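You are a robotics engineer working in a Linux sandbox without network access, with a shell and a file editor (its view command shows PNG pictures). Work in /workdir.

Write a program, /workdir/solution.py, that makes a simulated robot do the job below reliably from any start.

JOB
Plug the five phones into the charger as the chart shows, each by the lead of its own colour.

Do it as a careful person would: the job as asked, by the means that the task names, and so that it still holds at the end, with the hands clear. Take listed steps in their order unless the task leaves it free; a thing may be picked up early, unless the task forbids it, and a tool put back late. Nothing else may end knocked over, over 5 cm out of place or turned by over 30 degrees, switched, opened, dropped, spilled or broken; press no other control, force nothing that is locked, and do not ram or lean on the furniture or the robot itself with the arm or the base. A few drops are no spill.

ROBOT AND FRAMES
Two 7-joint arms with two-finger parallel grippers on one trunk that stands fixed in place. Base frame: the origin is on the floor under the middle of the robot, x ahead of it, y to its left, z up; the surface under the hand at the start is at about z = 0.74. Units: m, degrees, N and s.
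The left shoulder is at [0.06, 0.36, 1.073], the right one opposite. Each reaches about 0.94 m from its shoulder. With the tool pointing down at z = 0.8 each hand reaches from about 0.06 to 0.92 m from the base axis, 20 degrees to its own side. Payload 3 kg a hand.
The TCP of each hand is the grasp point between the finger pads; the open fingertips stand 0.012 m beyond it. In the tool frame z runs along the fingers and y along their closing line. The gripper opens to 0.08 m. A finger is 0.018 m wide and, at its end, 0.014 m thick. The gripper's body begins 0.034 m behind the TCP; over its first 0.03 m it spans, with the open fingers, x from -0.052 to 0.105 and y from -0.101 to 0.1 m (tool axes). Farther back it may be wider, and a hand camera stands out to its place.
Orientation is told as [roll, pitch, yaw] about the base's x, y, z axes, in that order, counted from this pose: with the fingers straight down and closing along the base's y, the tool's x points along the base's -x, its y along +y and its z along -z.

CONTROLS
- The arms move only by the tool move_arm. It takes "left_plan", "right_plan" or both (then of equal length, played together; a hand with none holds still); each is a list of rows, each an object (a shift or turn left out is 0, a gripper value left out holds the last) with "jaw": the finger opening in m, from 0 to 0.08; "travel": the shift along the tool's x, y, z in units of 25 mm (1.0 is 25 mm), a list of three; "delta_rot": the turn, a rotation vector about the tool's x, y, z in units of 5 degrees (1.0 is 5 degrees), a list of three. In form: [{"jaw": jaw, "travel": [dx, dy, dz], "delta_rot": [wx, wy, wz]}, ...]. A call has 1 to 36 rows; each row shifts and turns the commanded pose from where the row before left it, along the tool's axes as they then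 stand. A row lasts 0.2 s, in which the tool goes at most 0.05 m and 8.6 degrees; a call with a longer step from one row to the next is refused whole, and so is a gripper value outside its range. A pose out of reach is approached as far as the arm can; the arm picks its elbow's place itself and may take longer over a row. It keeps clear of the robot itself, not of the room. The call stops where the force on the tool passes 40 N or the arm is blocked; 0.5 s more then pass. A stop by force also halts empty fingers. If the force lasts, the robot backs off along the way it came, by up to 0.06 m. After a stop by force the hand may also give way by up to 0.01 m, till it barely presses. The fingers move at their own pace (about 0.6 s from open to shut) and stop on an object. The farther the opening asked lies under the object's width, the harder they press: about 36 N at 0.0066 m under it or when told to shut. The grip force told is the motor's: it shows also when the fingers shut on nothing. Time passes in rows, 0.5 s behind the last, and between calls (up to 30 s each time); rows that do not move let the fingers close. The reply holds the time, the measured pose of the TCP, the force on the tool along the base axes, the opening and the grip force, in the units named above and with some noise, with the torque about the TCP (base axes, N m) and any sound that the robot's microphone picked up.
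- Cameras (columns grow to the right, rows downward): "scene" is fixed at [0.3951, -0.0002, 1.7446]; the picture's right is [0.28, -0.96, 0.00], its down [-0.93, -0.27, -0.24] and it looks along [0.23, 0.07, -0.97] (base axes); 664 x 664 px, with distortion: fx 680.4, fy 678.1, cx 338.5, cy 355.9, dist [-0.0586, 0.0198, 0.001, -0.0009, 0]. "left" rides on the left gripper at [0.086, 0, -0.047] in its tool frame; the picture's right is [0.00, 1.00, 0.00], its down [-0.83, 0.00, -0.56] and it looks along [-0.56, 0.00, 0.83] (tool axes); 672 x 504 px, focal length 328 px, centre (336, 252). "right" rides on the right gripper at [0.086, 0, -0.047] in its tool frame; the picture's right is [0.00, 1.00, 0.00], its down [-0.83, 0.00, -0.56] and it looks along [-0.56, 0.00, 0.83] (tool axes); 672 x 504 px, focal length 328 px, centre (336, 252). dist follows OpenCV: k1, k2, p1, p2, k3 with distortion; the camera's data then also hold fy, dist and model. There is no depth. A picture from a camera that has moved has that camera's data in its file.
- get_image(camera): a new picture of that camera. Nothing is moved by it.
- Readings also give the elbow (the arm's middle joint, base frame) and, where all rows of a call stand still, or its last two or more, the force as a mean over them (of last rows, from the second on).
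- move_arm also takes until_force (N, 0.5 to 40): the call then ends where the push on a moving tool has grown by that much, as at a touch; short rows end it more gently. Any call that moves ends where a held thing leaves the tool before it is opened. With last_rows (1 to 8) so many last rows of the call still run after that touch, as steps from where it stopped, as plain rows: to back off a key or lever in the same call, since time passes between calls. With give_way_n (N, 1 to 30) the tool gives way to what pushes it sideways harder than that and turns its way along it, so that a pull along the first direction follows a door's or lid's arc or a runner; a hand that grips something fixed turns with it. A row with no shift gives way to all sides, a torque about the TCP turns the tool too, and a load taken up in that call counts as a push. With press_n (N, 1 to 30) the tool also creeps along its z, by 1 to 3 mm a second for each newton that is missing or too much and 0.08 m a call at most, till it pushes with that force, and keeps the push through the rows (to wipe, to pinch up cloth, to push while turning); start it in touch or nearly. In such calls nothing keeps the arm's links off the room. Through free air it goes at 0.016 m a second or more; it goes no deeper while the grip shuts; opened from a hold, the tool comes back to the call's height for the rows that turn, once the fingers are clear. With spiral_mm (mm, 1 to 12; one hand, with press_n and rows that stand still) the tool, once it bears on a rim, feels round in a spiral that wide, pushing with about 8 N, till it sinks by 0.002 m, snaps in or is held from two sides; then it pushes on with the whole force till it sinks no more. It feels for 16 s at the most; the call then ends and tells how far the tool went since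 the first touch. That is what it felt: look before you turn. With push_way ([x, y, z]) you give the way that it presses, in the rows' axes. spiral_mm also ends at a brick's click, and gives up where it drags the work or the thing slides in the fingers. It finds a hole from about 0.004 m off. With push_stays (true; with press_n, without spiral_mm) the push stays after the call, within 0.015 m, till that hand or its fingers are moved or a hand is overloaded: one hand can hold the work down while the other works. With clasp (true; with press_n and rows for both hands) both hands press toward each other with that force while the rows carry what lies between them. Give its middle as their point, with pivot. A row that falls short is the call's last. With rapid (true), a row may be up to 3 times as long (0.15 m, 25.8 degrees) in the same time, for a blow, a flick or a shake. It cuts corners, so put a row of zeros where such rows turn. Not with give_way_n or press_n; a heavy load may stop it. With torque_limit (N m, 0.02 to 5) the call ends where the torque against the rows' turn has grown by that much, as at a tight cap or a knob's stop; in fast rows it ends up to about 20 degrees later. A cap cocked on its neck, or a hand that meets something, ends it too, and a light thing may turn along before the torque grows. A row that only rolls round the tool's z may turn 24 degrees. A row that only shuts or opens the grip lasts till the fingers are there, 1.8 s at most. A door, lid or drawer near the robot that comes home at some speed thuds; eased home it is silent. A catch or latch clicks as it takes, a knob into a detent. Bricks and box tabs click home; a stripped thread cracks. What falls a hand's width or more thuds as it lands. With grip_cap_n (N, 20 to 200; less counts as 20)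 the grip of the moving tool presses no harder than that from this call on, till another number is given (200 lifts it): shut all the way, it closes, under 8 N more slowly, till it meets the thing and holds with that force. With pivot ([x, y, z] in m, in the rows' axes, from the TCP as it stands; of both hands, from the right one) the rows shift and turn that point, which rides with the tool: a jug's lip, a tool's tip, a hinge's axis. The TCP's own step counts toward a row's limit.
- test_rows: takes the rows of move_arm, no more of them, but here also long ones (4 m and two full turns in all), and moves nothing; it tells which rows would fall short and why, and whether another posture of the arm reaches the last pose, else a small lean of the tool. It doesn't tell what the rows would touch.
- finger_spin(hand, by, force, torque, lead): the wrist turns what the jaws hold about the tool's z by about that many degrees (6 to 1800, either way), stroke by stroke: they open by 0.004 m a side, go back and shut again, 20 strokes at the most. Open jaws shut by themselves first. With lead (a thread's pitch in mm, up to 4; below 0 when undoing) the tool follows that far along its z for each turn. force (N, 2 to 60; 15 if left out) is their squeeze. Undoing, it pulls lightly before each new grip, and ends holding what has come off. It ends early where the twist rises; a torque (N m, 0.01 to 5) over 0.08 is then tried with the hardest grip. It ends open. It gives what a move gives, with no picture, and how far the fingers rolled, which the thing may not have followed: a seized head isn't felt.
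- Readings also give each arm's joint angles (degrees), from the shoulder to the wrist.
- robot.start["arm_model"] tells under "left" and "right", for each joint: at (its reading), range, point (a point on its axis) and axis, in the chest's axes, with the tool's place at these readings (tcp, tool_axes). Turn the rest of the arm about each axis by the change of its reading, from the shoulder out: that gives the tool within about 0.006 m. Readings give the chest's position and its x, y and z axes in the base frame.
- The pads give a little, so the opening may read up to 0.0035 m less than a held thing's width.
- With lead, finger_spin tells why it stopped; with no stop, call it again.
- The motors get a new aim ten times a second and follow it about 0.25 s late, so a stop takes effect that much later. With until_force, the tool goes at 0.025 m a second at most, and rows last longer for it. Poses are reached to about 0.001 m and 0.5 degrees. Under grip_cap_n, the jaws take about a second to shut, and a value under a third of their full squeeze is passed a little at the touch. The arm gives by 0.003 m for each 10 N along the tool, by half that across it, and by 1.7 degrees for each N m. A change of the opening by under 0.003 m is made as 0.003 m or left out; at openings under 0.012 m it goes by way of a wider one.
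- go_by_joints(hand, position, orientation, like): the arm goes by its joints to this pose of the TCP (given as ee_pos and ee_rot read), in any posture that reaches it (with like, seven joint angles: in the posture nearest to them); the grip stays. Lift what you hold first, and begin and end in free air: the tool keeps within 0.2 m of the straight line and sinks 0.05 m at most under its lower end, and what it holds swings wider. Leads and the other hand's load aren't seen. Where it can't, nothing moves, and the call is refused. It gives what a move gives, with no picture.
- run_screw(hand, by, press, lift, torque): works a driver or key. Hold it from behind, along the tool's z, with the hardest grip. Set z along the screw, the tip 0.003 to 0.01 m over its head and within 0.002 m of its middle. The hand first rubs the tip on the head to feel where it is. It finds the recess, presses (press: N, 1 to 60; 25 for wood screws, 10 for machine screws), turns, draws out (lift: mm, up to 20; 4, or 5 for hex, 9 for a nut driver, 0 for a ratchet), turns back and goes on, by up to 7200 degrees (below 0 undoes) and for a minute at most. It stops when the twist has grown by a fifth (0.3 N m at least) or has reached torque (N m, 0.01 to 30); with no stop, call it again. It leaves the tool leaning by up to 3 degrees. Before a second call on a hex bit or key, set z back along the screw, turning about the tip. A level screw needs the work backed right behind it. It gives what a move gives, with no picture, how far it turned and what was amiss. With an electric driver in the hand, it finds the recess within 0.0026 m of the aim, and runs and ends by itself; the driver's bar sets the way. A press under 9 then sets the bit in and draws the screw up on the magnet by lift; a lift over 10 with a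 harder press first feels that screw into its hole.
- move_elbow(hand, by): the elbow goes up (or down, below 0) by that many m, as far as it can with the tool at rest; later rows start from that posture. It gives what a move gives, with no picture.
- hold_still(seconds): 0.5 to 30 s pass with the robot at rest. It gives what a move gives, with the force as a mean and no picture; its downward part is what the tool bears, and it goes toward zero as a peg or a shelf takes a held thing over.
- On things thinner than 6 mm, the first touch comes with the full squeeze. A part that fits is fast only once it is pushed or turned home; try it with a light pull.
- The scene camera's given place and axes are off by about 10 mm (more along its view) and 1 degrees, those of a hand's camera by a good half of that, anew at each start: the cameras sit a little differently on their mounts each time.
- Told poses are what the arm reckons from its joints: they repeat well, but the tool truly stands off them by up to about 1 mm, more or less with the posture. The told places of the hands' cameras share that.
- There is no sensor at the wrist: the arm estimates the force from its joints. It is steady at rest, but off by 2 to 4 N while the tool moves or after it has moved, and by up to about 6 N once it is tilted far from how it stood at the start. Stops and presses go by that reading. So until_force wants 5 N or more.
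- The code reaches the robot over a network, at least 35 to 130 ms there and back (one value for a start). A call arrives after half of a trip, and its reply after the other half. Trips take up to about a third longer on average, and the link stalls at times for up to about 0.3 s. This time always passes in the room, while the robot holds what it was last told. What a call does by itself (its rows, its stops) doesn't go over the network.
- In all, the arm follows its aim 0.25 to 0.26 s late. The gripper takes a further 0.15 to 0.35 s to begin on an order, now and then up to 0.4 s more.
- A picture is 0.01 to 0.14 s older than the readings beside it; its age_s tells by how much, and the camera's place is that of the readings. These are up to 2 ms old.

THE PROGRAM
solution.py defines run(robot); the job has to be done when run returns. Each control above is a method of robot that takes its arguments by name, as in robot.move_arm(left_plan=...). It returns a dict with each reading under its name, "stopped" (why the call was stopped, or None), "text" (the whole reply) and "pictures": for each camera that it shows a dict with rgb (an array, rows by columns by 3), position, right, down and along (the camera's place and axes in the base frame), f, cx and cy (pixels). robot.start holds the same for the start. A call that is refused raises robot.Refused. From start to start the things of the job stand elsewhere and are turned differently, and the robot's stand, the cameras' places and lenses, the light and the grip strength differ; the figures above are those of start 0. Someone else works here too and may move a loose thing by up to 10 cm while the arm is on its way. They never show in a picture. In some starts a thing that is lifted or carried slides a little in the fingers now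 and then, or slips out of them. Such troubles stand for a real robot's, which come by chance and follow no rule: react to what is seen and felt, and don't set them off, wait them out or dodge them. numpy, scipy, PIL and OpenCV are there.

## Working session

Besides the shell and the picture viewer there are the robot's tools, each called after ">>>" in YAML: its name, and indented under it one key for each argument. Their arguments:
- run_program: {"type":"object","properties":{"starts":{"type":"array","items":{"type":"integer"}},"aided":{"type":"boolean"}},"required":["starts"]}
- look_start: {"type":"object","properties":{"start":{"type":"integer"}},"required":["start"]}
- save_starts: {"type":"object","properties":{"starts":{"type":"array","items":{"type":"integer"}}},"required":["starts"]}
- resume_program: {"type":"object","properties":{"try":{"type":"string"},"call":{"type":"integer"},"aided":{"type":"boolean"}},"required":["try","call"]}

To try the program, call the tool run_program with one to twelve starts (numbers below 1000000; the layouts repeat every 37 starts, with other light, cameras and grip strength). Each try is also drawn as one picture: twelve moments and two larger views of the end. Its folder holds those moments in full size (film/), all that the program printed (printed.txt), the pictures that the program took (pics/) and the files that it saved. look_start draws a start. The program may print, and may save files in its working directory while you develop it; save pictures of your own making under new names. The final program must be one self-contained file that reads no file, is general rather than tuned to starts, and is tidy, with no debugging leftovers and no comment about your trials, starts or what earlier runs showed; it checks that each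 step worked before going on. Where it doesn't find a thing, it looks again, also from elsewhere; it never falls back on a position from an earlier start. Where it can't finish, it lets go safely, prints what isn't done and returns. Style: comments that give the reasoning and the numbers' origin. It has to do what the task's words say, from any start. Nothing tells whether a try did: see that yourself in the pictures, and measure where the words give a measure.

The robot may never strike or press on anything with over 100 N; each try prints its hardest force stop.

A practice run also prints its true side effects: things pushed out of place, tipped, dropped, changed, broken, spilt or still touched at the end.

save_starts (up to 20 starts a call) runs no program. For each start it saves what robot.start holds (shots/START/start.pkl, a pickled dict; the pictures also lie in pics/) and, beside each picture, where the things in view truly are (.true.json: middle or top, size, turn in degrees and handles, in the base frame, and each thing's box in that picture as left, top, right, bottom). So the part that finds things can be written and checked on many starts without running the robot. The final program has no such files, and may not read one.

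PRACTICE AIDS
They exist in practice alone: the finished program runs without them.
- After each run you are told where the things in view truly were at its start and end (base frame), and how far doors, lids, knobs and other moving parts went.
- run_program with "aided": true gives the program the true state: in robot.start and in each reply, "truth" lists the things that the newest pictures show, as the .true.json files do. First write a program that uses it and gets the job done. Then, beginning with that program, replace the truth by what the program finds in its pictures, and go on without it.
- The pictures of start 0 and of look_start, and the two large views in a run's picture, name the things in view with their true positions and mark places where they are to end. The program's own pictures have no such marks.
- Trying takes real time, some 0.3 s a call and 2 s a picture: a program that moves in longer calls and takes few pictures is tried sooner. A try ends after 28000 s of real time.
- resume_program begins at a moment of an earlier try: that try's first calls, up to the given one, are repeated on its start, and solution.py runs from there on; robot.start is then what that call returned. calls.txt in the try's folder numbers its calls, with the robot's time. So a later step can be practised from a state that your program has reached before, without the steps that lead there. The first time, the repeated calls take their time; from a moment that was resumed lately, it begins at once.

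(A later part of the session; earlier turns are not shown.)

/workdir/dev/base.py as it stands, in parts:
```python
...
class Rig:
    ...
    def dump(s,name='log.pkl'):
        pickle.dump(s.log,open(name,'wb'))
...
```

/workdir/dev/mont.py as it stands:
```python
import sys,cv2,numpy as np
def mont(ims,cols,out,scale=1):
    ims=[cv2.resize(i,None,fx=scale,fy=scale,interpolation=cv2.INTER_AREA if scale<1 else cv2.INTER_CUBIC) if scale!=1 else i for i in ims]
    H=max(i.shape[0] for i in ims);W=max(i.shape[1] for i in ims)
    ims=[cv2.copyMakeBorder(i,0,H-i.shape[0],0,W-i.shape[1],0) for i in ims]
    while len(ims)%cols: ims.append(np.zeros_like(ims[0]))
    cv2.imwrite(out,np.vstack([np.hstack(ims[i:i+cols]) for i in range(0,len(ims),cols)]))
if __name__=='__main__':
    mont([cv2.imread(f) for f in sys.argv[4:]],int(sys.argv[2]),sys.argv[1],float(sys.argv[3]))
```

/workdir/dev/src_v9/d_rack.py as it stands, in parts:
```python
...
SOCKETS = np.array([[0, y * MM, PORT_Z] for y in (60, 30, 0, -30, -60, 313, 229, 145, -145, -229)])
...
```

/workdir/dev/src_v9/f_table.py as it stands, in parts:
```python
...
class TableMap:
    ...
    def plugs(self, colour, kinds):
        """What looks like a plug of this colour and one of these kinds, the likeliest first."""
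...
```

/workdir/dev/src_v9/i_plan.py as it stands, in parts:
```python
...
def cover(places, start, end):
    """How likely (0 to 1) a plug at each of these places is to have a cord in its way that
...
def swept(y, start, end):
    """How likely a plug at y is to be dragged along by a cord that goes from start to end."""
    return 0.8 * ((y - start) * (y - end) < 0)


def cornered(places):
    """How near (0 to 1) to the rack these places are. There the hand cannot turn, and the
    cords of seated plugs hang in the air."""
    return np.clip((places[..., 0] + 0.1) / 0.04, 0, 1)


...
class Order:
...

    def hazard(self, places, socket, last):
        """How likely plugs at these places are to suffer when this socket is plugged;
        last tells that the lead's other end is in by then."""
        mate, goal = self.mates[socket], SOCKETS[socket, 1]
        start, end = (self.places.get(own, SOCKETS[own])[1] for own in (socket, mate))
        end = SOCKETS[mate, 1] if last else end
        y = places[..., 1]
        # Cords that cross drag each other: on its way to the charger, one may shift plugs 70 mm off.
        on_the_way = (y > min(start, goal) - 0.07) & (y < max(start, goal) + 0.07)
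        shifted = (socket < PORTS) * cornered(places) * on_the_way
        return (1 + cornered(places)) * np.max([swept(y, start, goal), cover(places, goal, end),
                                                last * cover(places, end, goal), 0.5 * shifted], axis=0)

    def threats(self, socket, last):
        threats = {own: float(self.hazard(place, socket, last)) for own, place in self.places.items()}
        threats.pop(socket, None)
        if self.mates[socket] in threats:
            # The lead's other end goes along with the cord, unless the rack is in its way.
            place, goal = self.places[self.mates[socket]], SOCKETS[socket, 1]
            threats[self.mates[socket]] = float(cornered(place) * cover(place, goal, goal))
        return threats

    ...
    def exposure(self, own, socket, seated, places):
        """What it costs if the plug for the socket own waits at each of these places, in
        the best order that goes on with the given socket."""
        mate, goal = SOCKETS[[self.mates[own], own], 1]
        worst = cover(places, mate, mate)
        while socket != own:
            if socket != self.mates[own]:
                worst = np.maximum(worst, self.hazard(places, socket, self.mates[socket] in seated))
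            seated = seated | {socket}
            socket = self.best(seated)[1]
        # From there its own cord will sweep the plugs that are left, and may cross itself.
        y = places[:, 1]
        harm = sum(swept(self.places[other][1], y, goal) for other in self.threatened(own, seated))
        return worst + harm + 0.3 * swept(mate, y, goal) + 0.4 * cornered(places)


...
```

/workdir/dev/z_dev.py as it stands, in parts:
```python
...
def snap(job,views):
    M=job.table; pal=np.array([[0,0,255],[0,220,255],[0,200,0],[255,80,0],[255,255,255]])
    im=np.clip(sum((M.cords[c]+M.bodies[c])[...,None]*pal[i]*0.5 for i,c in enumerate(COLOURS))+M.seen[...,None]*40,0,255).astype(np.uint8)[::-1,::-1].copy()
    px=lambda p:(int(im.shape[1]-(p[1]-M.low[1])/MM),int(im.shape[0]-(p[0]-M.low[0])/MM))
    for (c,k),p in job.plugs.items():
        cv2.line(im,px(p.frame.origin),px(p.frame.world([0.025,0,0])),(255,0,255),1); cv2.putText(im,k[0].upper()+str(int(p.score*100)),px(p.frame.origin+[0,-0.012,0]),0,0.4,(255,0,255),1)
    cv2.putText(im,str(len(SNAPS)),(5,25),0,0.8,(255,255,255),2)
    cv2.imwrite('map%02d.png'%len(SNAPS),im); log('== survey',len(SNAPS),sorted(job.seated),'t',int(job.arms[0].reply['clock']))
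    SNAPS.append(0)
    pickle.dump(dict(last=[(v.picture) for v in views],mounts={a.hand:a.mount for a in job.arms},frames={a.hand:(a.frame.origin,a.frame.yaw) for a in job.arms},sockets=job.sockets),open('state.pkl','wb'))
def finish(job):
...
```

```bash
cd /workdir; for r in 054_start166 038_start129 033_start44 039_start203 037_start97 054_start97; do python3 dev/lg.py -q runs/$r | tr '|' '\n' | cut -c1-140 | head -18; done
```

```text
054_start166: rS 
 wS 
 bS 
 #3 rL -47,241,16 L WAIT [probe table tilt 90 yaw -73.0 rel [ -32.8    -8.89 -111.2 ] ft 9 z 3.6 F [-1.  1.  2.]] MOVE p-10 ->-118,268,25 [c
 #4 rL -86,253,2 L WAIT [probe table tilt 90 yaw -87.0 rel [-3.450e+01 -9.040e-02 -1.105e+02] ft 9 z 3.6 F [0. 0. 2.]] MOVE p-10 ->-138,269,
 #5 yS -166,164,33 L D p-10 high [levelled [ 2.02  0.32 -0.76] 0.0117] [probe lifted tilt 90 yaw -58.0 rel [  7.4   5.2 -13.6] ft 9 z 46.6 F
 gS 
 #7 bL -38,-13,-46 L cord [probe table tilt 90 yaw -136.0 rel [   5.2   -8.5 -110.8] ft 9 z 3.6 F [-1.  0. -1.]] MOVEcord@-55,5 p-25 c0.7 ga
 #8 wL -92,-206,-3 R [probe table tilt 90 yaw -94.0 rel [ -33.69    3.59 -111.8 ] ft 9 z 3.6 F [-1.  0.  1.]] D p-10 OK9 
 #9 gL -84,50,-24 L WAIT [probe table tilt 90 yaw -114.0 rel [ -24.6    10.31 -111.5 ] ft 9 z 3.6 F [-1.  1.  0.]] MOVE p-10 high [levelled 
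 #10 bL -89,167,32 L WAIT [probe table tilt 89 yaw -58.0 rel [ -31.61  -18.69 -109.4 ] ft 9 z 4.6 F [-2.  0.  1.]] MOVE p-10 high c0.4 [leve
 #11 bL -182,-4,-39 L [spread 0.0221] nearl0.71 nearl0.55 [probe table tilt 62 yaw -139.0 rel [   2.2   -2.7 -128.5] ft 32 z 11.6 F [-1. -1.
 #12 yL -179,32,68 L cord [probe table tilt 90 yaw -19.0 rel [   1.92   57.7  -107.9 ] ft 13 z 7.6 F [ 1. -0.  3.]] MOVEcord@-233,51 p0 c1.4
 #13 bL -156,23,-72 R [spread 0.0213] nearl0.69 nearl0.65 nearl0.63 [probe table tilt 53 yaw -167.0 rel [   1.77  -12.5  -128.7 ] ft 33 z 11
 #14 bL -156,23,-74 L [spread 0.0222] nearl0.69 nearl0.52 nearl0.64 [probe table tilt 53 yaw -167.0 rel [  -0.4   -4.9 -127.8] ft 33 z 11.6 
 #15 yL -134,68,36 R [spread 0.0213] nearl0.67 nearl0.65 [probe table tilt 87 yaw -55.0 rel [   5.31    3.99 -134.6 ] ft 12 z 5.6 F [0. 1. 2
 #16 gL -72,107,16 L WAIT [probe table tilt 90 yaw -74.0 rel [ -32.7    -9.09 -111.6 ] ft 9 z 3.6 F [-1.  2.  0.]] MOVE p-10 ->-168,118,25 [
 #17 yL -186,96,76 L WAIT cord nearl0.66 [probe table tilt 87 yaw -17.0 rel [   2.   -14.9 -109.6] ft 10 z 4.6 F [0. 2. 0.]] MOVEcord@-243,9
038_start129: rS 
 wS 
 bS 
 #3 rL -48,241,17 L WAIT MOVE p-10 ->-118,268,25 [carried [0.313 0.23 ] None] 
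 yS 
 gS 
 #6 bL -40,-13,-45 L cord MOVEcord@-59,6 p-18 c0.7 gap2.4 ->-131,26,-27 [carried [-0.405  0.33 ] None] 
 wL 
 #8 bL -105,17,-25 L MOVE p-10 c0.7 ->-140,0,-25 [carried [-0.343  0.525] None] 
 #9 yL -166,48,22 L WAIT MOVE p-10 high t-10 c2.1 ->-159,-20,1 [carried [-0.418 -0.077] None] 
 #10 yL -144,-22,-5 R WAIT MOVE p-10 high t10 c0.4 ->-123,-40,-3 [carried [0.268 0.4  ] None] 
 #11 yL -117,-43,-12 R WAIT MOVE p-10 high c0.3 ->-93,-50,-4 [carried [ 0.76 -0.89] None] 
 #12 yL -88,-49,-7 R WAIT MOVE p-10 high ->-113,-40,-9 [carried [0.51  0.383] None] 
 #13 bL -101,-84,-42 R WAIT MOVE p-10 c0.7 ->-175,-99,-25 [carried [-0.117 -0.19 ] None] 
 rL 
 #15 yL -149,-66,-37 R MOVE p-10 high c0.9 ->-140,-20,-20 [carried [ 0.045 -0.222] None] 
 #16 bL -155,-86,-58 R WAIT MOVE p-10 high c0.7 ->-200,-50,-25 [carried [0.179 0.408] None] 
 #17 bL -174,-47,-39 L cord MOVE p-10 high c0.8 ->-130,-20,-17 [carried [-0.008 -0.083] None] 
033_start44: rS 
 yS 
 wS 
 #3 yL -134,136,-18 R WAIT MOVE p-10 ->-168,180,-10 
 gS 
 #5 wL -95,-163,27 R WAIT MOVE p-10 ->-128,-190,23 
 bS 
 #7 gL -60,-12,17 R WAIT MOVE p-10 c0.2 ->-95,22,25 
 wL 
 #9 bL -101,-5,-13 R cord MOVEcord@-207,-13 p0 c1.1 gap2.4 ->-238,-81,35 
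 yL 
 rL 
 #12 bL -136,-38,0 R cord MOVEcord@-217,-58 p0 c0.9 gap2.1 ->-276,-47,39 
 #13 gL -156,-23,20 R cord MOVEcord@-246,-26 p0 c1.0 gap2.7 ->-228,47,-53 
 #14 bL -157,-3,-41 R cord MOVEcord@-226,15 p0 c0.9 gap2.1 ->-229,-45,37 
 #15 gL -147,-8,27 R cord MOVEcord@-231,-14 p0 c1.0 gap1.8 
 #16 bL -156,-29,-12 R cord MOVEcord@-230,-39 p0 c0.9 gap2.7 ->-219,-98,50 
 #17 gL -148,-40,43 R cord MOVEcord@-229,-52 p0 c1.0 gap2.1 ->-196,-1,-73 
039_start203: rS 
 wS 
 bS 
 #3 rL -48,241,16 L WAIT MOVE p-10 ->-118,268,25 [carried [-0.077 -0.211] None] 
 yS 
 gS 
 #6 bL -41,-13,-45 L cord MOVEcord@-58,6 p-18 c0.7 gap1.9 ->-130,27,-28 [carried [0.426 0.508] None] 
 wL 
 #8 bL -104,17,-26 L MOVE p-10 c0.7 ->-130,0,-25 [carried [-0.049 -0.087] None] 
 #9 yL -161,44,14 L WAIT MOVE p-10 high c2.1 ->-139,-30,1 [carried [-0.146  0.253] None] 
 rL 
 #11 yL -126,-32,-9 R D p-10 high c0.8 no4 (0,0,2)OK9 
 #12 gL -32,-64,-64 L WAIT cord MOVEcord@-110,-5 p0 c3.1 gap1.7 ->-143,62,-13 [carried [-0.7 -0.2] None] 
 #13 bL -69,1,-66 L WAIT cord MOVEcord@-118,69 p0 c1.5 gap1.5 ->-188,43,-29 [carried [ 2.18 -0.17] None] [not plugged yellow large] 
 #14 gL -94,16,-40 L WAIT MOVE p-10 c0.2 ->-95,39,-10 [carried [0.188 0.42 ] None] 
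 #15 gL -93,35,-21 L WAIT MOVE p-10 c0.2 ->-85,8,-25 [carried [-0.382  0.334] None] 
 #16 yL -44,-36,-5 R WAIT cord MOVEcord@-111,-27 p0 c0.8 gap1.7 ->-180,1,-12 [carried [ 0.117 -0.362] None] 
 gL 
037_start97: rS 
 #1 yS -158,172,7 L D p-10 
 wS 
 bS 
 yS 
 #5 yL -143,107,-33 R WAIT MOVE p-10 ->-123,71,-25 
 gS 
 #7 bL -63,38,12 R WAIT MOVE p-10 high c0.3 ->-83,99,25 
 wL 
 #9 gL -28,81,41 R WAIT cord MOVEcord@-67,49 p-25 c0.7 gap1.4 ->-119,-5,36 
 #10 bL -79,103,40 R WAIT MOVE p-10 ->-193,-29,-10 
 #11 gL -82,-5,7 R WAIT MOVE p-10 ->-133,-10,0 
 #12 bL -173,-21,-34 R WAIT MOVE p-10 high c0.3 ->-133,30,-3 
 yL 
 gL 
 rL 
 #16 bL -180,30,-48 R cord nearl0.79 MOVEcord@-222,34 p0 c0.8 gap2.9 ->-210,6,84 
 #17 bL -116,23,5 R cord D p-10 high c0.2 no1 (0,0,2)no3 (8,0,1.3)no3 (16,0,2.3)OK8 
054_start97: rS 
 yS 
 wS 
 bS 
 #4 yL -144,107,-32 R WAIT [probe table tilt 90 yaw -122.0 rel [ -27.55   16.98 -110.2 ] ft 9 z 3.1 F [-1. -1. -1.]] MOVE p-10 ->-123,71,-25
 gS 
 #6 bL -64,37,12 R WAIT [probe table tilt 87 yaw -79.0 rel [ -33.52   -7.61 -111.1 ] ft 10 z 4.1 F [-1.  0.  0.]] MOVE p-10 high c0.3 [level
 #7 wL -85,-187,14 R [probe table tilt 90 yaw -76.0 rel [ -34.22   -8.9  -111.7 ] ft 9 z 3.1 F [-0. -1. -0.]] D p-10 OK9 
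 #8 yL -121,64,-66 R WAIT cord [probe table tilt 87 yaw -155.0 rel [ -20.97   10.16 -110.7 ] ft 10 z 4.1 F [ 0. -1.  1.]] MOVE p-10 high c0.
 #9 yL -149,-19,-38 R [spread 0.0212] [probe table tilt 87 yaw -127.0 rel [ -23.65   16.97 -110.3 ] ft 10 z 4.1 F [ 0. -2.  2.]] D p-10 high
 #10 gL -27,82,39 R WAIT cord [probe table tilt 90 yaw -49.0 rel [ -13.22   -5.76 -111.1 ] ft 9 z 3.1 F [ 0. -2.  1.]] MOVEcord@-61,56 p-25 
 #11 bL -110,97,52 R WAIT [probe table tilt 89 yaw -38.0 rel [ -24.86  -23.13 -110.6 ] ft 9 z 4.1 F [ 1. -3.  1.]] MOVE p-10 ->-153,-20,7 [c
 #12 rL -141,259,-22 R [probe table tilt 90 yaw -112.0 rel [ -30.37   11.08 -112.3 ] ft 9 z 3.1 F [-1. -2.  2.]] D p-10 OK10 
 #13 yL -52,-30,-17 R cord [probe table tilt 84 yaw -105.0 rel [ -10.8    -1.37 -110.6 ] ft 12 z 4.1 F [ 1. -2. -0.]] MOVEcord@-89,-21 p0 c0
 #14 gL -141,-68,-53 R WAIT cord nearl0.79 [probe table tilt 85 yaw -141.0 rel [ -17.97   11.25 -110.6 ] ft 12 z 4.1 F [ 0. -2. -0.]] MOVE p
 #15 gL -95,-100,-40 R WAIT [probe table tilt 89 yaw -130.0 rel [ -25.95   19.77 -110.2 ] ft 10 z 4.1 F [-1. -0.  2.]] MOVE p-10 ->-123,-109
 #16 bL -133,-4,30 R [spread 0.0212] [probe table tilt 90 yaw -60.0 rel [ -26.75  -17.33 -110.9 ] ft 9 z 4.1 F [-1. -2. -1.]] D p-10 high [l
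 #17 yL -79,12,-15 R [spread 0.0212] [probe table tilt 90 yaw -106.0 rel [ -30.48    5.98 -112.4 ] ft 9 z 3.1 F [ 0. -1.  1.]] D p-10 high [
```

```bash
cd /workdir; python3 - <<'EOF'
p='dev/src/i_plan.py'; s=open(p).read()
s=s.replace('''def cornered(places):''','''def fenced_off(y, ends, loop):
    """Whether a lead that hangs between the two y of loop parts a plug at y from both ends
    of its own lead. Lifted back over that lead, the plug's cord would be hooked round it."""
    plug, goal, mate = ((own - loop[0]) * (own - loop[1]) < 0 for own in (y, *ends))
    return (plug != goal) & (plug != mate)


def cornered(places):''')
s=s.replace('''    def hazard(self, places, socket, last):
        """How likely plugs at these places are to suffer when this socket is plugged;
        last tells that the lead's other end is in by then."""''','''    def hazard(self, own, places, socket, last):
        """How likely the plug for the socket own is to suffer at these places when the given
        socket is plugged; last tells that the other end of that lead is in by then."""''')
s=s.replace('''        start, end = (self.places.get(own, SOCKETS[own])[1] for own in (socket, mate))''','''        start, end = (self.places.get(its, SOCKETS[its])[1] for its in (socket, mate))''')
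s=s.replace('''        return (1 + cornered(places)) * np.max([swept(y, start, goal), cover(places, goal, end),
                                                last * cover(places, end, goal), 0.5 * shifted], axis=0)
''','''        hindered = np.max([swept(y, start, goal), cover(places, goal, end),
                           last * cover(places, end, goal), 0.5 * shifted], axis=0)
        hooked = last * fenced_off(y, SOCKETS[[own, self.mates[own]], 1], (goal, end))
        return (1 + cornered(places)) * hindered + hooked
''')
s=s.replace("float(self.hazard(place, socket, last))","float(self.hazard(own, place, socket, last))")
s=s.replace("self.hazard(places, socket, self.mates[socket] in seated))","self.hazard(own, places, socket, self.mates[socket] in seated))")
open(p,'w').write(s)
p='dev/z_dev.py'; s=open(p).read()
s=s.replace("    SNAPS.append(0)\n","    SNAPS.append((sorted(job.seated),{job.sockets[k]:(p.frame.origin,p.frame.yaw,p.score) for k,p in job.plugs.items()})); pickle.dump(SNAPS,open('places.pkl','wb'))\n")
open(p,'w').write(s)
EOF
diff dev/src/i_plan.py dev/src_v9/i_plan.py; dev/mk.sh dev/z_dev.py; python3 -c "
for l in (18,23,10,7,19,20): print(l,[s for s in range(l,1000,37) if s>250][:4])"
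```

```text
247,253d246
< def fenced_off(y, ends, loop):
<     """Whether a lead that hangs between the two y of loop parts a plug at y from both ends
<     of its own lead. Lifted back over that lead, the plug's cord would be hooked round it."""
<     plug, goal, mate = ((own - loop[0]) * (own - loop[1]) < 0 for own in (y, *ends))
<     return (plug != goal) & (plug != mate)
< 
< 
275,277c268,270
<     def hazard(self, own, places, socket, last):
<         """How likely the plug for the socket own is to suffer at these places when the given
<         socket is plugged; last tells that the other end of that lead is in by then."""
---
>     def hazard(self, places, socket, last):
>         """How likely plugs at these places are to suffer when this socket is plugged;
>         last tells that the lead's other end is in by then."""
279c272
<         start, end = (self.places.get(its, SOCKETS[its])[1] for its in (socket, mate))
---
>         start, end = (self.places.get(own, SOCKETS[own])[1] for own in (socket, mate))
285,288c278,279
<         hindered = np.max([swept(y, start, goal), cover(places, goal, end),
<                            last * cover(places, end, goal), 0.5 * shifted], axis=0)
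<         hooked = last * fenced_off(y, SOCKETS[[own, self.mates[own]], 1], (goal, end))
<         return (1 + cornered(places)) * hindered + hooked
---
>         return (1 + cornered(places)) * np.max([swept(y, start, goal), cover(places, goal, end),
>                                                 last * cover(places, end, goal), 0.5 * shifted], axis=0)
291c282
<         threats = {own: float(self.hazard(own, place, socket, last)) for own, place in self.places.items()}
---
>         threats = {own: float(self.hazard(place, socket, last)) for own, place in self.places.items()}
325c316
<                 worst = np.maximum(worst, self.hazard(own, places, socket, self.mates[socket] in seated))
---
>                 worst = np.maximum(worst, self.hazard(places, socket, self.mates[socket] in seated))
1646 solution.py
18 [277, 314, 351, 388]
23 [282, 319, 356, 393]
10 [269, 306, 343, 380]
7 [266, 303, 340, 377]
19 [278, 315, 352, 389]
20 [279, 316, 353, 390]
```

>>> run_program:
  starts: [166,245,129,44,97,158,192,131]
  aided: true

```text
start 166: the program ran to its end; ended at 1006 s after 543 calls; force stops 0; side effects: none; picture: runs/061_start166/film.png
truly, at the start (base frame, m): red charging lead middle [0.604, 0.229, 0.742]; red small plug middle [0.721, 0.298, 0.744], turned -73.0 degrees; red large plug middle [0.74, 0.237, 0.744], turned -73.0 degrees; yellow charging lead middle [0.527, 0.061, 0.743]; yellow small plug middle [0.62, 0.159, 0.744], turned -57.0 degrees; yellow large plug middle [0.654, 0.106, 0.745], turned -57.0 degrees; green charging lead middle [0.602, 0.122, 0.744]; green small plug middle [0.731, 0.084, 0.744], turned -126.0 degrees; green large plug middle [0.692, 0.033, 0.744], turned -126.0 degrees; blue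 charging lead middle [0.612, 0.029, 0.743]; blue small plug middle [0.701, -0.072, 0.744], turned -125.0 degrees; blue large plug middle [0.738, -0.02, 0.744], turned -125.0 degrees; white charging lead middle [0.567, -0.259, 0.742]; white small plug middle [0.702, -0.276, 0.744], turned -84.0 degrees; white large plug middle [0.695, -0.213, 0.744], turned -84.0 degrees; phone body middle [0.577, -0.518, 0.748], turned -90.0 degrees
truly, at the end (base frame, m): red charging lead middle [0.661, 0.181, 0.757]; red small plug middle [0.776, 0.307, 0.774], turned -90.0 degrees; red large plug middle [0.776, 0.054, 0.774], turned -90.0 degrees; yellow charging lead middle [0.658, 0.11, 0.756]; yellow small plug middle [0.776, 0.223, 0.774], turned -90.0 degrees; yellow large plug middle [0.777, -0.005, 0.774], turned -90.0 degrees; green charging lead middle [0.652, 0.076, 0.758]; green small plug middle [0.776, 0.139, 0.774], turned -90.0 degrees; green large plug middle [0.776, 0.024, 0.775], turned -90.0 degrees; blue charging lead middle [0.648, -0.119, 0.755]; blue small plug middle [0.776, -0.151, 0.774], turned -90.0 degrees; blue large plug middle [0.777, -0.066, 0.774], turned -90.0 degrees; white charging lead middle [0.653, -0.132, 0.756]; white large plug middle [0.777, -0.036, 0.774], turned -90.0 degrees; phone body middle [0.577, -0.518, 0.748], turned -90.0 degrees; phone screen middle [0.669, -0.518, 0.751], turned -90.0 degrees
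truly, parts that move: brown box right front ear turns from 90 (shut) to 0 (open) degrees: -0 at the start, -0 to -0 on the way, -0 at the end
All five phones are plugged in as the chart shows.
MB 312 moves 20 {0: 3, 1: 3, 2: 4, 4: 4}

start 245: the program ran to its end; ended at 991 s after 520 calls; force stops 0; side effects: none; picture: runs/061_start245/film.png
truly, at the start (base frame, m): red charging lead middle [0.44, 0.185, 0.742]; red small plug middle [0.573, 0.16, 0.744], turned -114.0 degrees; red large plug middle [0.547, 0.102, 0.744], turned -114.0 degrees; yellow charging lead middle [0.402, -0.032, 0.742]; yellow small plug middle [0.529, 0.017, 0.744], turned -83.0 degrees; yellow large plug middle [0.537, -0.047, 0.744], turned -83.0 degrees; green charging lead middle [0.53, -0.121, 0.743]; green small plug middle [0.619, -0.02, 0.744], turned -55.0 degrees; green large plug middle [0.657, -0.071, 0.744], turned -55.0 degrees; blue charging lead middle [0.5, -0.174, 0.743]; blue small plug middle [0.635, -0.181, 0.744], turned -79.0 degrees; blue large plug middle [0.623, -0.118, 0.745], turned -79.0 degrees; white charging lead middle [0.49, -0.422, 0.742]; white small plug middle [0.625, -0.403, 0.744], turned -68.0 degrees; white large plug middle [0.601, -0.344, 0.744], turned -68.0 degrees; boxed battery middle [0.599, 0.36, 0.748], turned -90.0 degrees
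truly, at the end (base frame, m): red charging lead middle [0.561, 0.031, 0.757]; red small plug middle [0.676, 0.157, 0.774], turned -90.0 degrees; red large plug middle [0.676, -0.096, 0.774], turned -90.0 degrees; yellow charging lead middle [0.557, -0.042, 0.757]; yellow small plug middle [0.676, 0.073, 0.774], turned -90.0 degrees; yellow large plug middle [0.677, -0.156, 0.774], turned -90.0 degrees; green charging lead middle [0.548, -0.066, 0.754]; green small plug middle [0.676, -0.011, 0.774], turned -90.0 degrees; green large plug middle [0.677, -0.126, 0.774], turned -90.0 degrees; blue charging lead middle [0.546, -0.258, 0.757]; blue small plug middle [0.676, -0.301, 0.774], turned -90.0 degrees; blue large plug middle [0.677, -0.216, 0.774], turned -90.0 degrees; white charging lead middle [0.553, -0.288, 0.758]; white small plug middle [0.676, -0.385, 0.774], turned -90.0 degrees; white large plug middle [0.676, -0.186, 0.774], turned -90.0 degrees; boxed battery middle [0.599, 0.36, 0.748], turned -90.0 degrees
truly, parts that move: brown box right front ear turns from 90 (shut) to 0 (open) degrees: -0 at the start, -0 to -0 on the way, -0 at the end
The small blue plug did not go in, and has to be taken anew.
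All five phones are plugged in as the chart shows.
MB 312 moves 18 {1: 4, 2: 4, 4: 2, 8: 2}

start 129: the program ran to its end; ended at 935 s after 502 calls; force stops 0; side effects: none; picture: runs/061_start129/film.png
truly, at the start (base frame, m): red charging lead middle [0.604, 0.229, 0.742]; red small plug middle [0.721, 0.298, 0.744], turned -73.0 degrees; red large plug middle [0.74, 0.236, 0.744], turned -73.0 degrees; yellow charging lead middle [0.527, 0.061, 0.743]; yellow small plug middle [0.621, 0.159, 0.744], turned -57.0 degrees; yellow large plug middle [0.655, 0.105, 0.745], turned -57.0 degrees; green charging lead middle [0.602, 0.122, 0.744]; green small plug middle [0.731, 0.084, 0.744], turned -126.0 degrees; green large plug middle [0.693, 0.032, 0.744], turned -126.0 degrees; blue charging lead middle [0.612, 0.029, 0.743]; blue small plug middle [0.701, -0.072, 0.744], turned -125.0 degrees; blue large plug middle [0.738, -0.02, 0.744], turned -125.0 degrees; white charging lead middle [0.567, -0.26, 0.742]; white small plug middle [0.702, -0.277, 0.744], turned -84.0 degrees; white large plug middle [0.695, -0.213, 0.744], turned -84.0 degrees; phone body middle [0.577, -0.518, 0.748], turned -90.0 degrees
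truly, at the end (base frame, m): red charging lead middle [0.661, 0.18, 0.758]; red small plug middle [0.776, 0.307, 0.774], turned -90.0 degrees; red large plug middle [0.777, 0.054, 0.774], turned -90.0 degrees; yellow charging lead middle [0.66, 0.1, 0.755]; yellow small plug middle [0.776, 0.223, 0.774], turned -90.0 degrees; yellow large plug middle [0.776, -0.006, 0.774], turned -90.0 degrees; green charging lead middle [0.651, 0.087, 0.756]; green small plug middle [0.776, 0.139, 0.774], turned -90.0 degrees; green large plug middle [0.777, 0.024, 0.774], turned -90.0 degrees; blue charging lead middle [0.668, -0.056, 0.756]; blue small plug middle [0.776, -0.151, 0.774], turned -90.0 degrees; blue large plug middle [0.776, -0.066, 0.774], turned -90.0 degrees; white charging lead middle [0.653, -0.136, 0.757]; white small plug middle [0.776, -0.235, 0.774], turned -90.0 degrees; white large plug middle [0.776, -0.036, 0.774], turned -90.0 degrees; phone body middle [0.577, -0.518, 0.748], turned -90.0 degrees
All five phones are plugged in as the chart shows.
MB 312 moves 18 {0: 2, 1: 3, 2: 4, 4: 3}

start 44: the program ran to its end; ended at 747 s after 396 calls; force stops 0; side effects: none; picture: runs/061_start44/film.png
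truly, at the start (base frame, m): red charging lead middle [0.549, 0.193, 0.742]; red small plug middle [0.683, 0.174, 0.744], turned -112.0 degrees; red large plug middle [0.66, 0.115, 0.744], turned -112.0 degrees; yellow charging lead middle [0.484, 0.044, 0.742]; yellow small plug middle [0.62, 0.041, 0.744], turned -105.0 degrees; yellow large plug middle [0.604, -0.021, 0.744], turned -105.0 degrees; green charging lead middle [0.533, -0.203, 0.743]; green small plug middle [0.63, -0.102, 0.744], turned -58.0 degrees; green large plug middle [0.656, -0.159, 0.744], turned -58.0 degrees; blue charging lead middle [0.545, -0.28, 0.743]; blue small plug middle [0.678, -0.27, 0.744], turned -77.0 degrees; blue large plug middle [0.662, -0.208, 0.744], turned -70.0 degrees; white charging lead middle [0.542, -0.409, 0.742]; white small plug middle [0.673, -0.373, 0.744], turned -61.0 degrees; white large plug middle [0.642, -0.317, 0.744], turned -61.0 degrees; phone body middle [0.527, -0.668, 0.748], turned -90.0 degrees
truly, at the end (base frame, m): red charging lead middle [0.611, 0.031, 0.757]; red small plug middle [0.726, 0.157, 0.774], turned -90.0 degrees; red large plug middle [0.727, -0.095, 0.774], turned -90.0 degrees; yellow charging lead middle [0.607, -0.041, 0.756]; yellow small plug middle [0.726, 0.073, 0.774], turned -90.0 degrees; yellow large plug middle [0.727, -0.156, 0.774], turned -90.0 degrees; green charging lead middle [0.608, -0.106, 0.755]; green small plug middle [0.726, -0.011, 0.774], turned -90.0 degrees; green large plug middle [0.727, -0.126, 0.774], turned -90.0 degrees; blue charging lead middle [0.602, -0.231, 0.756]; blue small plug middle [0.726, -0.301, 0.774], turned -90.0 degrees; blue large plug middle [0.727, -0.216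, 0.774], turned -90.0 degrees; white charging lead middle [0.603, -0.285, 0.758]; white small plug middle [0.726, -0.384, 0.774], turned -90.0 degrees; white large plug middle [0.727, -0.185, 0.774], turned -90.0 degrees; boxed battery middle [0.649, 0.36, 0.748], turned -90.0 degrees
truly, parts that move: brown box right side turns from 90 (shut) to 0 (open) degrees: 0 at the start, 0 to 0 on the way, 0 at the end
All five phones are plugged in as the chart shows.
MB 312 moves 12 {3: 2, 7: 2}

start 97: the program ran to its end; ended at 954 s after 502 calls; force stops 0; side effects: none; picture: runs/061_start97/film.png
truly, at the start (base frame, m): red charging lead middle [0.44, 0.186, 0.742]; red small plug middle [0.573, 0.161, 0.744], turned -114.0 degrees; red large plug middle [0.547, 0.102, 0.744], turned -114.0 degrees; yellow charging lead middle [0.402, -0.032, 0.742]; yellow small plug middle [0.529, 0.017, 0.744], turned -83.0 degrees; yellow large plug middle [0.537, -0.047, 0.744], turned -83.0 degrees; green charging lead middle [0.53, -0.121, 0.743]; green small plug middle [0.619, -0.019, 0.744], turned -55.0 degrees; green large plug middle [0.657, -0.071, 0.744], turned -55.0 degrees; blue charging lead middle [0.5, -0.174, 0.743]; blue small plug middle [0.635, -0.181, 0.744], turned -79.0 degrees; blue large plug middle [0.623, -0.118, 0.745], turned -79.0 degrees; white charging lead middle [0.491, -0.422, 0.742]; white small plug middle [0.625, -0.403, 0.744], turned -68.0 degrees; white large plug middle [0.602, -0.344, 0.744], turned -68.0 degrees; boxed battery middle [0.599, 0.36, 0.748], turned -90.0 degrees
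truly, at the end (base frame, m): red charging lead middle [0.561, 0.032, 0.758]; red small plug middle [0.676, 0.157, 0.774], turned -90.0 degrees; red large plug middle [0.676, -0.096, 0.774], turned -90.0 degrees; yellow charging lead middle [0.556, -0.04, 0.757]; yellow small plug middle [0.676, 0.073, 0.774], turned -90.0 degrees; yellow large plug middle [0.675, -0.154, 0.775], turned -97.0 degrees; green charging lead middle [0.548, -0.057, 0.755]; green small plug middle [0.676, -0.011, 0.774], turned -90.0 degrees; green large plug middle [0.677, -0.126, 0.774], turned -90.0 degrees; blue charging lead middle [0.547, -0.255, 0.755]; blue small plug middle [0.676, -0.301, 0.774], turned -90.0 degrees; blue large plug middle [0.677, -0.216, 0.774], turned -90.0 degrees; white charging lead middle [0.553, -0.287, 0.758]; white small plug middle [0.676, -0.385, 0.774], turned -90.0 degrees; white large plug middle [0.677, -0.186, 0.774], turned -90.0 degrees; brown box right front ear middle [0.463, 0.482, 0.741], turned to -0.0 degrees (shut 90.0, open 0.0)
truly, parts that move: brown box right front ear turns from 90 (shut) to 0 (open) degrees: -0 at the start, -0 to -0 on the way, -0 at the end
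The large yellow plug did not go in, and has to be taken anew.
The large yellow plug did not go in, and has to be taken anew.
All five phones are plugged in as the chart shows.
MB 312 moves 18 {1: 4, 2: 5, 4: 2}

start 158: the program ran to its end; ended at 910 s after 462 calls; force stops 0; side effects: none; picture: runs/061_start158/film.png
truly, at the start (base frame, m): red charging lead middle [0.526, 0.146, 0.742]; red small plug middle [0.649, 0.204, 0.744], turned -78.0 degrees; red large plug middle [0.662, 0.141, 0.744], turned -78.0 degrees; yellow charging lead middle [0.446, -0.046, 0.742]; yellow small plug middle [0.581, -0.037, 0.744], turned -100.0 degrees; yellow large plug middle [0.57, -0.101, 0.744], turned -100.0 degrees; green charging lead middle [0.491, -0.146, 0.742]; green small plug middle [0.628, -0.107, 0.744], turned -83.0 degrees; green large plug middle [0.617, -0.167, 0.744], turned -88.0 degrees; blue charging lead middle [0.558, -0.194, 0.745]; blue small plug middle [0.626, -0.089, 0.75], turned -26.0 degrees; blue large plug middle [0.693, -0.186, 0.744], turned -88.0 degrees; white charging lead middle [0.585, -0.292, 0.743]; white small plug middle [0.678, -0.391, 0.744], turned -123.0 degrees; white large plug middle [0.713, -0.337, 0.744], turned -121.0 degrees; boxed battery middle [0.649, 0.36, 0.748], turned -90.0 degrees
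truly, at the end (base frame, m): red charging lead middle [0.611, 0.031, 0.758]; red small plug middle [0.726, 0.157, 0.774], turned -90.0 degrees; red large plug middle [0.726, -0.096, 0.774], turned -90.0 degrees; yellow charging lead middle [0.607, -0.044, 0.757]; yellow small plug middle [0.726, 0.073, 0.774], turned -90.0 degrees; yellow large plug middle [0.726, -0.156, 0.774], turned -90.0 degrees; green charging lead middle [0.598, -0.06, 0.753]; green small plug middle [0.726, -0.011, 0.774], turned -90.0 degrees; green large plug middle [0.726, -0.126, 0.774], turned -90.0 degrees; blue charging lead middle [0.613, -0.231, 0.758]; blue small plug middle [0.726, -0.301, 0.774], turned -90.0 degrees; blue large plug middle [0.727, -0.216, 0.774], turned -90.0 degrees; white charging lead middle [0.604, -0.288, 0.757]; white small plug middle [0.726, -0.385, 0.774], turned -90.0 degrees; white large plug middle [0.727, -0.186, 0.774], turned -90.0 degrees; boxed battery middle [0.649, 0.36, 0.748], turned -90.0 degrees
truly, parts that move: brown box right side turns from 90 (shut) to 0 (open) degrees: 0 at the start, 0 to 0 on the way, 0 at the end; brown box right lid wing turns from 90 (shut) to 0 (open) degrees: 0 at the start, 0 to 0 on the way, 0 at the end
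All five phones are plugged in as the chart shows.
MB 312 moves 16 {1: 3, 2: 2, 3: 2, 8: 3}

start 192: the program ran to its end; ended at 736 s after 391 calls; force stops 1, the hardest at 40 N; side effects: none; picture: runs/061_start192/film.png
truly, at the start (base frame, m): red charging lead middle [0.549, 0.193, 0.742]; red small plug middle [0.683, 0.174, 0.744], turned -112.0 degrees; red large plug middle [0.66, 0.115, 0.744], turned -112.0 degrees; yellow charging lead middle [0.484, 0.044, 0.742]; yellow small plug middle [0.62, 0.041, 0.744], turned -105.0 degrees; yellow large plug middle [0.604, -0.021, 0.744], turned -105.0 degrees; green charging lead middle [0.533, -0.203, 0.743]; green small plug middle [0.63, -0.102, 0.744], turned -58.0 degrees; green large plug middle [0.656, -0.159, 0.744], turned -58.0 degrees; blue charging lead middle [0.545, -0.28, 0.743]; blue small plug middle [0.678, -0.27, 0.744], turned -77.0 degrees; blue large plug middle [0.662, -0.208, 0.744], turned -70.0 degrees; white charging lead middle [0.542, -0.409, 0.742]; white small plug middle [0.673, -0.373, 0.744], turned -61.0 degrees; white large plug middle [0.642, -0.317, 0.744], turned -61.0 degrees; boxed battery middle [0.649, 0.36, 0.748], turned -90.0 degrees
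truly, at the end (base frame, m): red charging lead middle [0.611, 0.031, 0.757]; red small plug middle [0.726, 0.157, 0.774], turned -90.0 degrees; red large plug middle [0.727, -0.096, 0.774], turned -90.0 degrees; yellow charging lead middle [0.607, -0.041, 0.756]; yellow small plug middle [0.726, 0.073, 0.774], turned -90.0 degrees; yellow large plug middle [0.727, -0.156, 0.774], turned -90.0 degrees; green charging lead middle [0.609, -0.108, 0.756]; green small plug middle [0.726, -0.011, 0.774], turned -90.0 degrees; green large plug middle [0.726, -0.126, 0.774], turned -89.0 degrees; blue charging lead middle [0.601, -0.232, 0.755]; blue small plug middle [0.726, -0.301, 0.774], turned -90.0 degrees; blue large plug middle [0.727, -0.216, 0.774], turned -90.0 degrees; white charging lead middle [0.603, -0.286, 0.757]; white small plug middle [0.726, -0.385, 0.774], turned -90.0 degrees; white large plug middle [0.727, -0.186, 0.774], turned -90.0 degrees; brown box right front ear middle [0.513, 0.482, 0.741], turned to -0.0 degrees (shut 90.0, open 0.0)
truly, parts that move: brown box right side turns from 90 (shut) to 0 (open) degrees: 0 at the start, 0 to 0 on the way, 0 at the end; brown box right front ear turns from 90 (shut) to 0 (open) degrees: -0 at the start, -0 to -0 on the way, -0 at the end
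All five phones are plugged in as the chart shows.
MB 312 moves 12 {3: 2, 7: 2}

start 131: the program ran to its end; ended at 924 s after 491 calls; force stops 0; side effects: none; picture: runs/061_start131/film.png
truly, at the start (base frame, m): red charging lead middle [0.446, 0.198, 0.743]; red small plug middle [0.55, 0.28, 0.744], turned -56.0 degrees; red large plug middle [0.571, 0.245, 0.745], turned -60.0 degrees; yellow charging lead middle [0.494, 0.155, 0.743]; yellow small plug middle [0.625, 0.175, 0.744], turned -99.0 degrees; yellow large plug middle [0.625, 0.114, 0.745], turned -89.0 degrees; green charging lead middle [0.547, 0.082, 0.743]; green small plug middle [0.679, 0.069, 0.744], turned -105.0 degrees; green large plug middle [0.662, 0.008, 0.744], turned -107.0 degrees; blue charging lead middle [0.52, -0.177, 0.743]; blue small plug middle [0.644, -0.13, 0.744], turned -62.0 degrees; blue large plug middle [0.614, -0.075, 0.744], turned -59.0 degrees; white charging lead middle [0.585, -0.183, 0.743]; white small plug middle [0.712, -0.226, 0.744], turned -95.0 degrees; white large plug middle [0.72, -0.163, 0.744], turned -97.0 degrees; phone body middle [0.527, -0.518, 0.748], turned -90.0 degrees
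truly, at the end (base frame, m): red charging lead middle [0.61, 0.181, 0.758]; red small plug middle [0.726, 0.307, 0.774], turned -90.0 degrees; red large plug middle [0.727, 0.054, 0.774], turned -90.0 degrees; yellow charging lead middle [0.607, 0.11, 0.757]; yellow small plug middle [0.726, 0.223, 0.774], turned -90.0 degrees; yellow large plug middle [0.726, -0.006, 0.774], turned -90.0 degrees; green charging lead middle [0.597, 0.08, 0.755]; green small plug middle [0.726, 0.139, 0.774], turned -90.0 degrees; green large plug middle [0.727, 0.024, 0.774], turned -90.0 degrees; blue charging lead middle [0.601, -0.1, 0.756]; blue small plug middle [0.726, -0.151, 0.774], turned -90.0 degrees; blue large plug middle [0.726, -0.066, 0.775], turned -90.0 degrees; white charging lead middle [0.607, -0.146, 0.758]; white small plug middle [0.726, -0.234, 0.774], turned -90.0 degrees; white large plug middle [0.726, -0.036, 0.774], turned -90.0 degrees; phone body middle [0.527, -0.518, 0.748], turned -90.0 degrees
All five phones are plugged in as the chart shows.
MB 312 moves 17 {0: 2, 2: 2, 3: 3, 4: 3, 8: 2}
```

```bash
cd /workdir; for r in 166 245 129 97 158 192 131; do python3 dev/lg.py -q runs/061_start$r | sed 's/\[carried[^]]*\] None\]//g; s/\[spread[^]]*\]//g' | cut -c1-1500; echo; done; cd dev; sed -i "s#0\[3-6\]\*#'+__import__('sys').argv[1]+'#" t25.py; python3 t25.py '061*'
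```

```text
061_start166: rS | wS | bS | #3 rL -48,241,16 L WAIT MOVE p-10 ->-118,268,25  | #4 rL -87,252,1 L WAIT MOVE p-10 ->-138,269,2  | yS | gS | #7 bL -45,-13,-45 L cord MOVEcord@-62,6 p-18 c0.7 gap1.9 ->-137,1,-28  | #8 bL -111,-9,-35 L cord MOVE p-10 c0.6 ->-130,-10,-25  | rL | wL | #11 yL -159,49,27 L WAIT MOVE p-10 high c0.2 ->-183,79,25  | #12 gL -125,35,-29 L WAIT MOVE p-10 c0.6 ->-100,10,-25  | #13 yL -147,62,20 L WAIT MOVE p-10 high c1.1 gap10.8 ->-150,-10,-4  | #14 gL -117,-47,-32 R WAIT MOVE p-10 high c0.2 ->-224,97,13  | #15 bL -131,52,17 L  MOVE p-10 c0.6 ->-200,-40,-25  | #16 gL -159,54,-7 L  D p-10 high OK9 | #17 yL -140,-23,-49 R  MOVE p-10 t10 c0.1 ->-133,1,-25  | #18 yL -126,0,-30 R  D p-10 high c0.2 OK9 | #19 bL -184,-22,13 R  D p-10 high OK9 | #20 9:0 8:-1 4:6 3:6 2:6 1:6 0:6 7:0 6:1 5:1 | #21

061_start245: rS | yS | wS | #3 bS -51,-26,10 R D p-10 no7 (6,0,1)no6 (0,0,2)no6 (0,0,-2)no7 (0,1.5,0)no6 (0,-1.5,0)no7 ->-103,-129,-25  | #4 yL -145,107,-29 R WAIT MOVE p-10 ->-123,71,-25  | gS | #6 bL -64,38,15 R WAIT MOVE p-10 high c0.3 ->-83,99,25  | bS | #8 yL -120,66,-63 R WAIT MOVE p-10 c0.2 ->-150,177,-23  | #9 gL -31,82,34 R WAIT cord MOVEcord@-61,60 p-25 c0.6 gap2.5 ->-129,29,34  | #10 gL -86,30,7 R WAIT MOVE p-10 ->-103,10,-2  | #11 gL -98,8,-16 R WAIT MOVE p-10 ->-123,1,-22  | bL | gL | #14 wL -85,-189,14 R  D p-10 high OK12 | #15 yL -147,163,-42 L  MOVE p-10 ->-103,91,-25  | #16 yL -100,89,-27 R  D p-10 high OK12 | #17 rL -142,258,-27 R  D p-10 high OK13 | #18 9:1 8:2 4:6 3:6 2:6 1:6 0:5 7:1 6:-0 5:0 | #19

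061_start129: rS | wS | bS | #3 rL -47,240,16 L WAIT MOVE p-10 ->-118,268,25  | yS | gS | #6 bL -37,-14,-45 L cord MOVEcord@-55,6 p-25 c0.7 gap2.4 ->-73,78,-27  | #7 gL -82,57,-17 L WAIT MOVE p-10 high c0.1 ->-118,119,4  | #8 gL -113,120,6 L WAIT MOVE p-10 high ->-118,109,-4  | #9 bL -109,172,66 L WAIT MOVE p-10 c0.2 ->-95,62,18  | #10 yL -162,23,50 L WAIT cord MOVE p-10 high c0.4 ->-143,-31,25  | #11 yL -134,-21,28 L WAIT cord MOVE p-10 high c0.4 ->-193,9,25  | bL | gL | #14 rL -87,255,3 L  D p-10 high OK10 | #15 yL -87,-44,1 L cord MOVE p-10 high c0.2 ->-113,-11,17  | #16 wL -91,-206,-4 R  D p-10 high OK9 | #17 yL -107,-11,33 R  D p-10 high no7 (6,0,1)OK10 | #18 9:-0 8:0 4:6 3:6 2:6 1:6 0:6 7:-1 6:1 5:1 | #19

061_start97: rS | yS | wS | bS | #4 yL -144,108,-30 R WAIT MOVE p-10 ->-123,71,-25  | gS | #6 bL -64,37,12 R WAIT MOVE p-10 high c0.3 ->-83,99,25  | #7 gL -29,81,40 R WAIT cord MOVEcord@-67,50 p-18 c0.7 gap1.8 ->-121,-2,33  | #8 gL -70,24,28 R WAIT MOVE p-10 ->-103,9,23  | #9 gL -91,6,15 R WAIT MOVE p-10 ->-123,-1,9  | #10 yL -120,65,-64 R WAIT cord MOVEcord@-135,95 p0 c0.6 gap2.5 ->-198,135,-62  | bL | #12 yL -181,101,-62 R D p-10 [VETO] ->-163,101,-25  | #13 yL -159,100,-30 R D p-10 [VETO] ->-143,91,-25  | yL | rL | #16 gL -114,-73,-60 R  D p-10 high c0.3 OK8 | #17 wL -85,-187,14 R  D p-10 high OK9 | #18 9:0 8:0 4:5 3:5 2:3 1:5 0:5 7:-0 6:0 5:0 | #19

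061_start158: #0 wS -59,-234,-33 R D p-10 gap12.5 OK6 | rS | #2 yS -156,119,-10 L D p-10 gap12.5 OK6 | #3 gL -121,-11,1 R WAIT MOVE p-10 high c0.2 ->-133,99,25  | #4 bS -144,153,85 R WAIT MOVE p-10 ->-103,-31,25  | #5 yL -158,64,-47 R WAIT MOVE p-10 high c0.3 ->-135,8,-25  | gS | bL | #8 bS -77,0,77 R WAIT cord MOVEcord@-88,-40 p-18 c0.8 gap2.7 ->-144,-63,54  | #9 wL -16,-188,-25 R WAIT cord MOVEcord@-48,-173 p-25 c0.5 gap2.7 ->-93,-176,-25  | bS | #11 wL -47,-190,-31 R  D p0 high OK9 | #12 gL -79,188,52 R WAIT MOVE p-10 ->-98,98,12  | #13 yL -155,30,-54 R  D p-10 high OK12 | #14 gL -82,93,17 R  D p-10 high OK11 | #15 rL -73,295,20 R  D p-10 high OK11 | #16 9:0 8:0 4:5 3:5 2:5 1:5 0:5 7:0 6:-0 5:-0 | #17

061_start192: rS | yS | wS | #3 wL -96,-162,27 R WAIT MOVE p-10 ->-128,-190,23  | bS | #5 bL -76,-51,14 R D p-10 [STOP stopped in row 8 (right hand): the force on the tool passed its limit at 40 N (the reading [-0.079 -0.053  0.014]] TOUCH-0.6 OK9 | gL | #7 gS -105,56,16 R WAIT MOVE p-10 ->-93,149,25  | #8 yL -134,136,-19 R  D p-10 high OK9 | gS | #10 rL -77,271,-13 R  D p-10 high OK12 | #11 wL -123,-185,24 R  D p-10 high OK10 | #12 9:1 8:1 4:6 3:6 2:6 1:6 0:6 7:0 6:1 5:0 | #13

061_start131: rS | wS | #2 rL -126,226,-26 L WAIT MOVE p-10 ->-158,270,-16  | yS | #4 yL -112,119,1 L WAIT MOVE p-10 high ->-173,1,-25  | gS | #6 wL -18,-157,-7 R WAIT MOVE p-18 ->-203,-41,25  | gL | #8 bS -129,-99,19 R MOVE p-10 c0.8 ->-130,-140,3  | bS | #10 yL -160,-2,-75 L  D p-10 high OK11 | #11 rL -148,249,-38 L  D p-10 high OK12 | #12 wL -158,-40,120 R WAIT MOVE p-10 c0.2 ->-95,-48,25  | #13 bL -142,-50,33 R WAIT MOVE p-10 ->-203,-71,25  | #14 bL -190,-42,46 R WAIT MOVE p-10 ->-203,-71,25  | #15 wL -56,-66,48 R  D p-10 high no4 (6,0,1)OK9 | #16 bL -176,21,43 R  D p-10 high OK10 | #17 9:1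 8:0 4:6 3:6 2:6 1:6 0:6 7:0 6:-0 5:0 | #18

free 27 moves [ 0 12  7  5  2  1] wide 0 notok 0
half 7 moves [0 7] wide 0 notok 0
trap 6 moves [0 4 2] wide 0 notok 0
free 061_start97 yellow 5 #4 -144,108  /   
trap 061_start97 green 1 #16 -114,-73 yb /   
trap 061_start245 yellow 1 #16 -100,89 g /   
trap 061_start245 green 1 #13 -105,-89 b /   
trap 061_start166 blue 2 #15 -131,52 w /   
free 061_start166 yellow 4 #11 -159,49  /   
trap 061_start166 green 2 #14 -117,-47 w /   
trap 061_start131 blue 1 #16 -176,21 w /   
free 061_start129 yellow 4 #10 -162,23  /   
8
```

```bash
cd /workdir; ls runs/061_start97/pics | tail -4; tail -40 runs/061_start97/log.txt | head -40; cd runs/061_start97; python3 ../../dev/mont.py /workdir/v/a.png 2 1.0 map11.png map12.png map14.png map19.png
```

```text
552_left.json
552_left.png
554_right.json
554_right.png
  near large [-0.139  0.09 ] -29.25 0.94 pitch 15
  grasp True [-0.147  0.094] 0.0 -10 1.2 0.017 0.1
  down [0.534 0.3   0.486] None
  gap 0.0158
  pushed 0 0 0 [8.91 0.27 0.01] True
== survey 15 [2, 4, 5, 6, 7, 8, 9] t 655
red large [-0.141  0.259] -23.5 right True 0.017 0.0
  near large [-0.141  0.259] -22.25 0.96 pitch 15
  grasp True [-0.144  0.26 ] 0.0 -10 1.2 0.017 0.0
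  down [ 0.51 -0.52 -1.21] None
  gap 0.0158
  pushed 0 0 0 [8.82 0.16 0.49] True
== survey 16 [0, 2, 4, 5, 6, 7, 8, 9] t 699
green large [-0.114 -0.073] -60.0 right True 0.017 0.2
  spread 0.0202
  near large [-0.115 -0.074] -57.75 0.94 pitch 15
  grasp True [-0.12  -0.066] 0.0 -10 4.4 0.017 0.26
  down [-0.219  0.237 -0.214] None
  gap 0.0158
  pushed 0 0 0 [ 7.86  0.27 -1.27] True
== survey 17 [0, 1, 2, 4, 5, 6, 7, 8, 9] t 748
white large [-0.085 -0.187] 14.5 right True 0.017 0.1
  spread 0.0209
  near large [-0.085 -0.188] 13.5 0.87 pitch 15
  grasp True [-0.094 -0.19 ] 0.0 -10 4.4 0.017 0.1
  down [ 0.32  0.67 -0.71] None
  gap 0.0158
  pushed 0 0 0 [ 8.65  0.37 -0.22] True
== survey 18 [0, 1, 2, 3, 4, 5, 6, 7, 8, 9] t 798
  pressed 9 [0.404 0.361 0.486] False
  pressed 8 [0.019 0.163 0.186] False
  pressed 4 [ 4.84 -0.2  -0.81] False
  pressed 3 [ 5.11  0.4  -1.21] False
  pressed 2 [ 3.39 -0.29 -0.51] False
  pressed 1 [ 5.37  0.8  -0.81] False
  pressed 0 [ 4.65  0.7  -1.01] False
  pressed 7 [-0.339 -0.036  0.086] False
  pressed 6 [ 0.36  -0.03   0.414] False
  pressed 5 [ 0.052 -0.03   0.514] False
== survey 19 [0, 1, 2, 3, 4, 5, 6, 7, 8, 9] t 945
```

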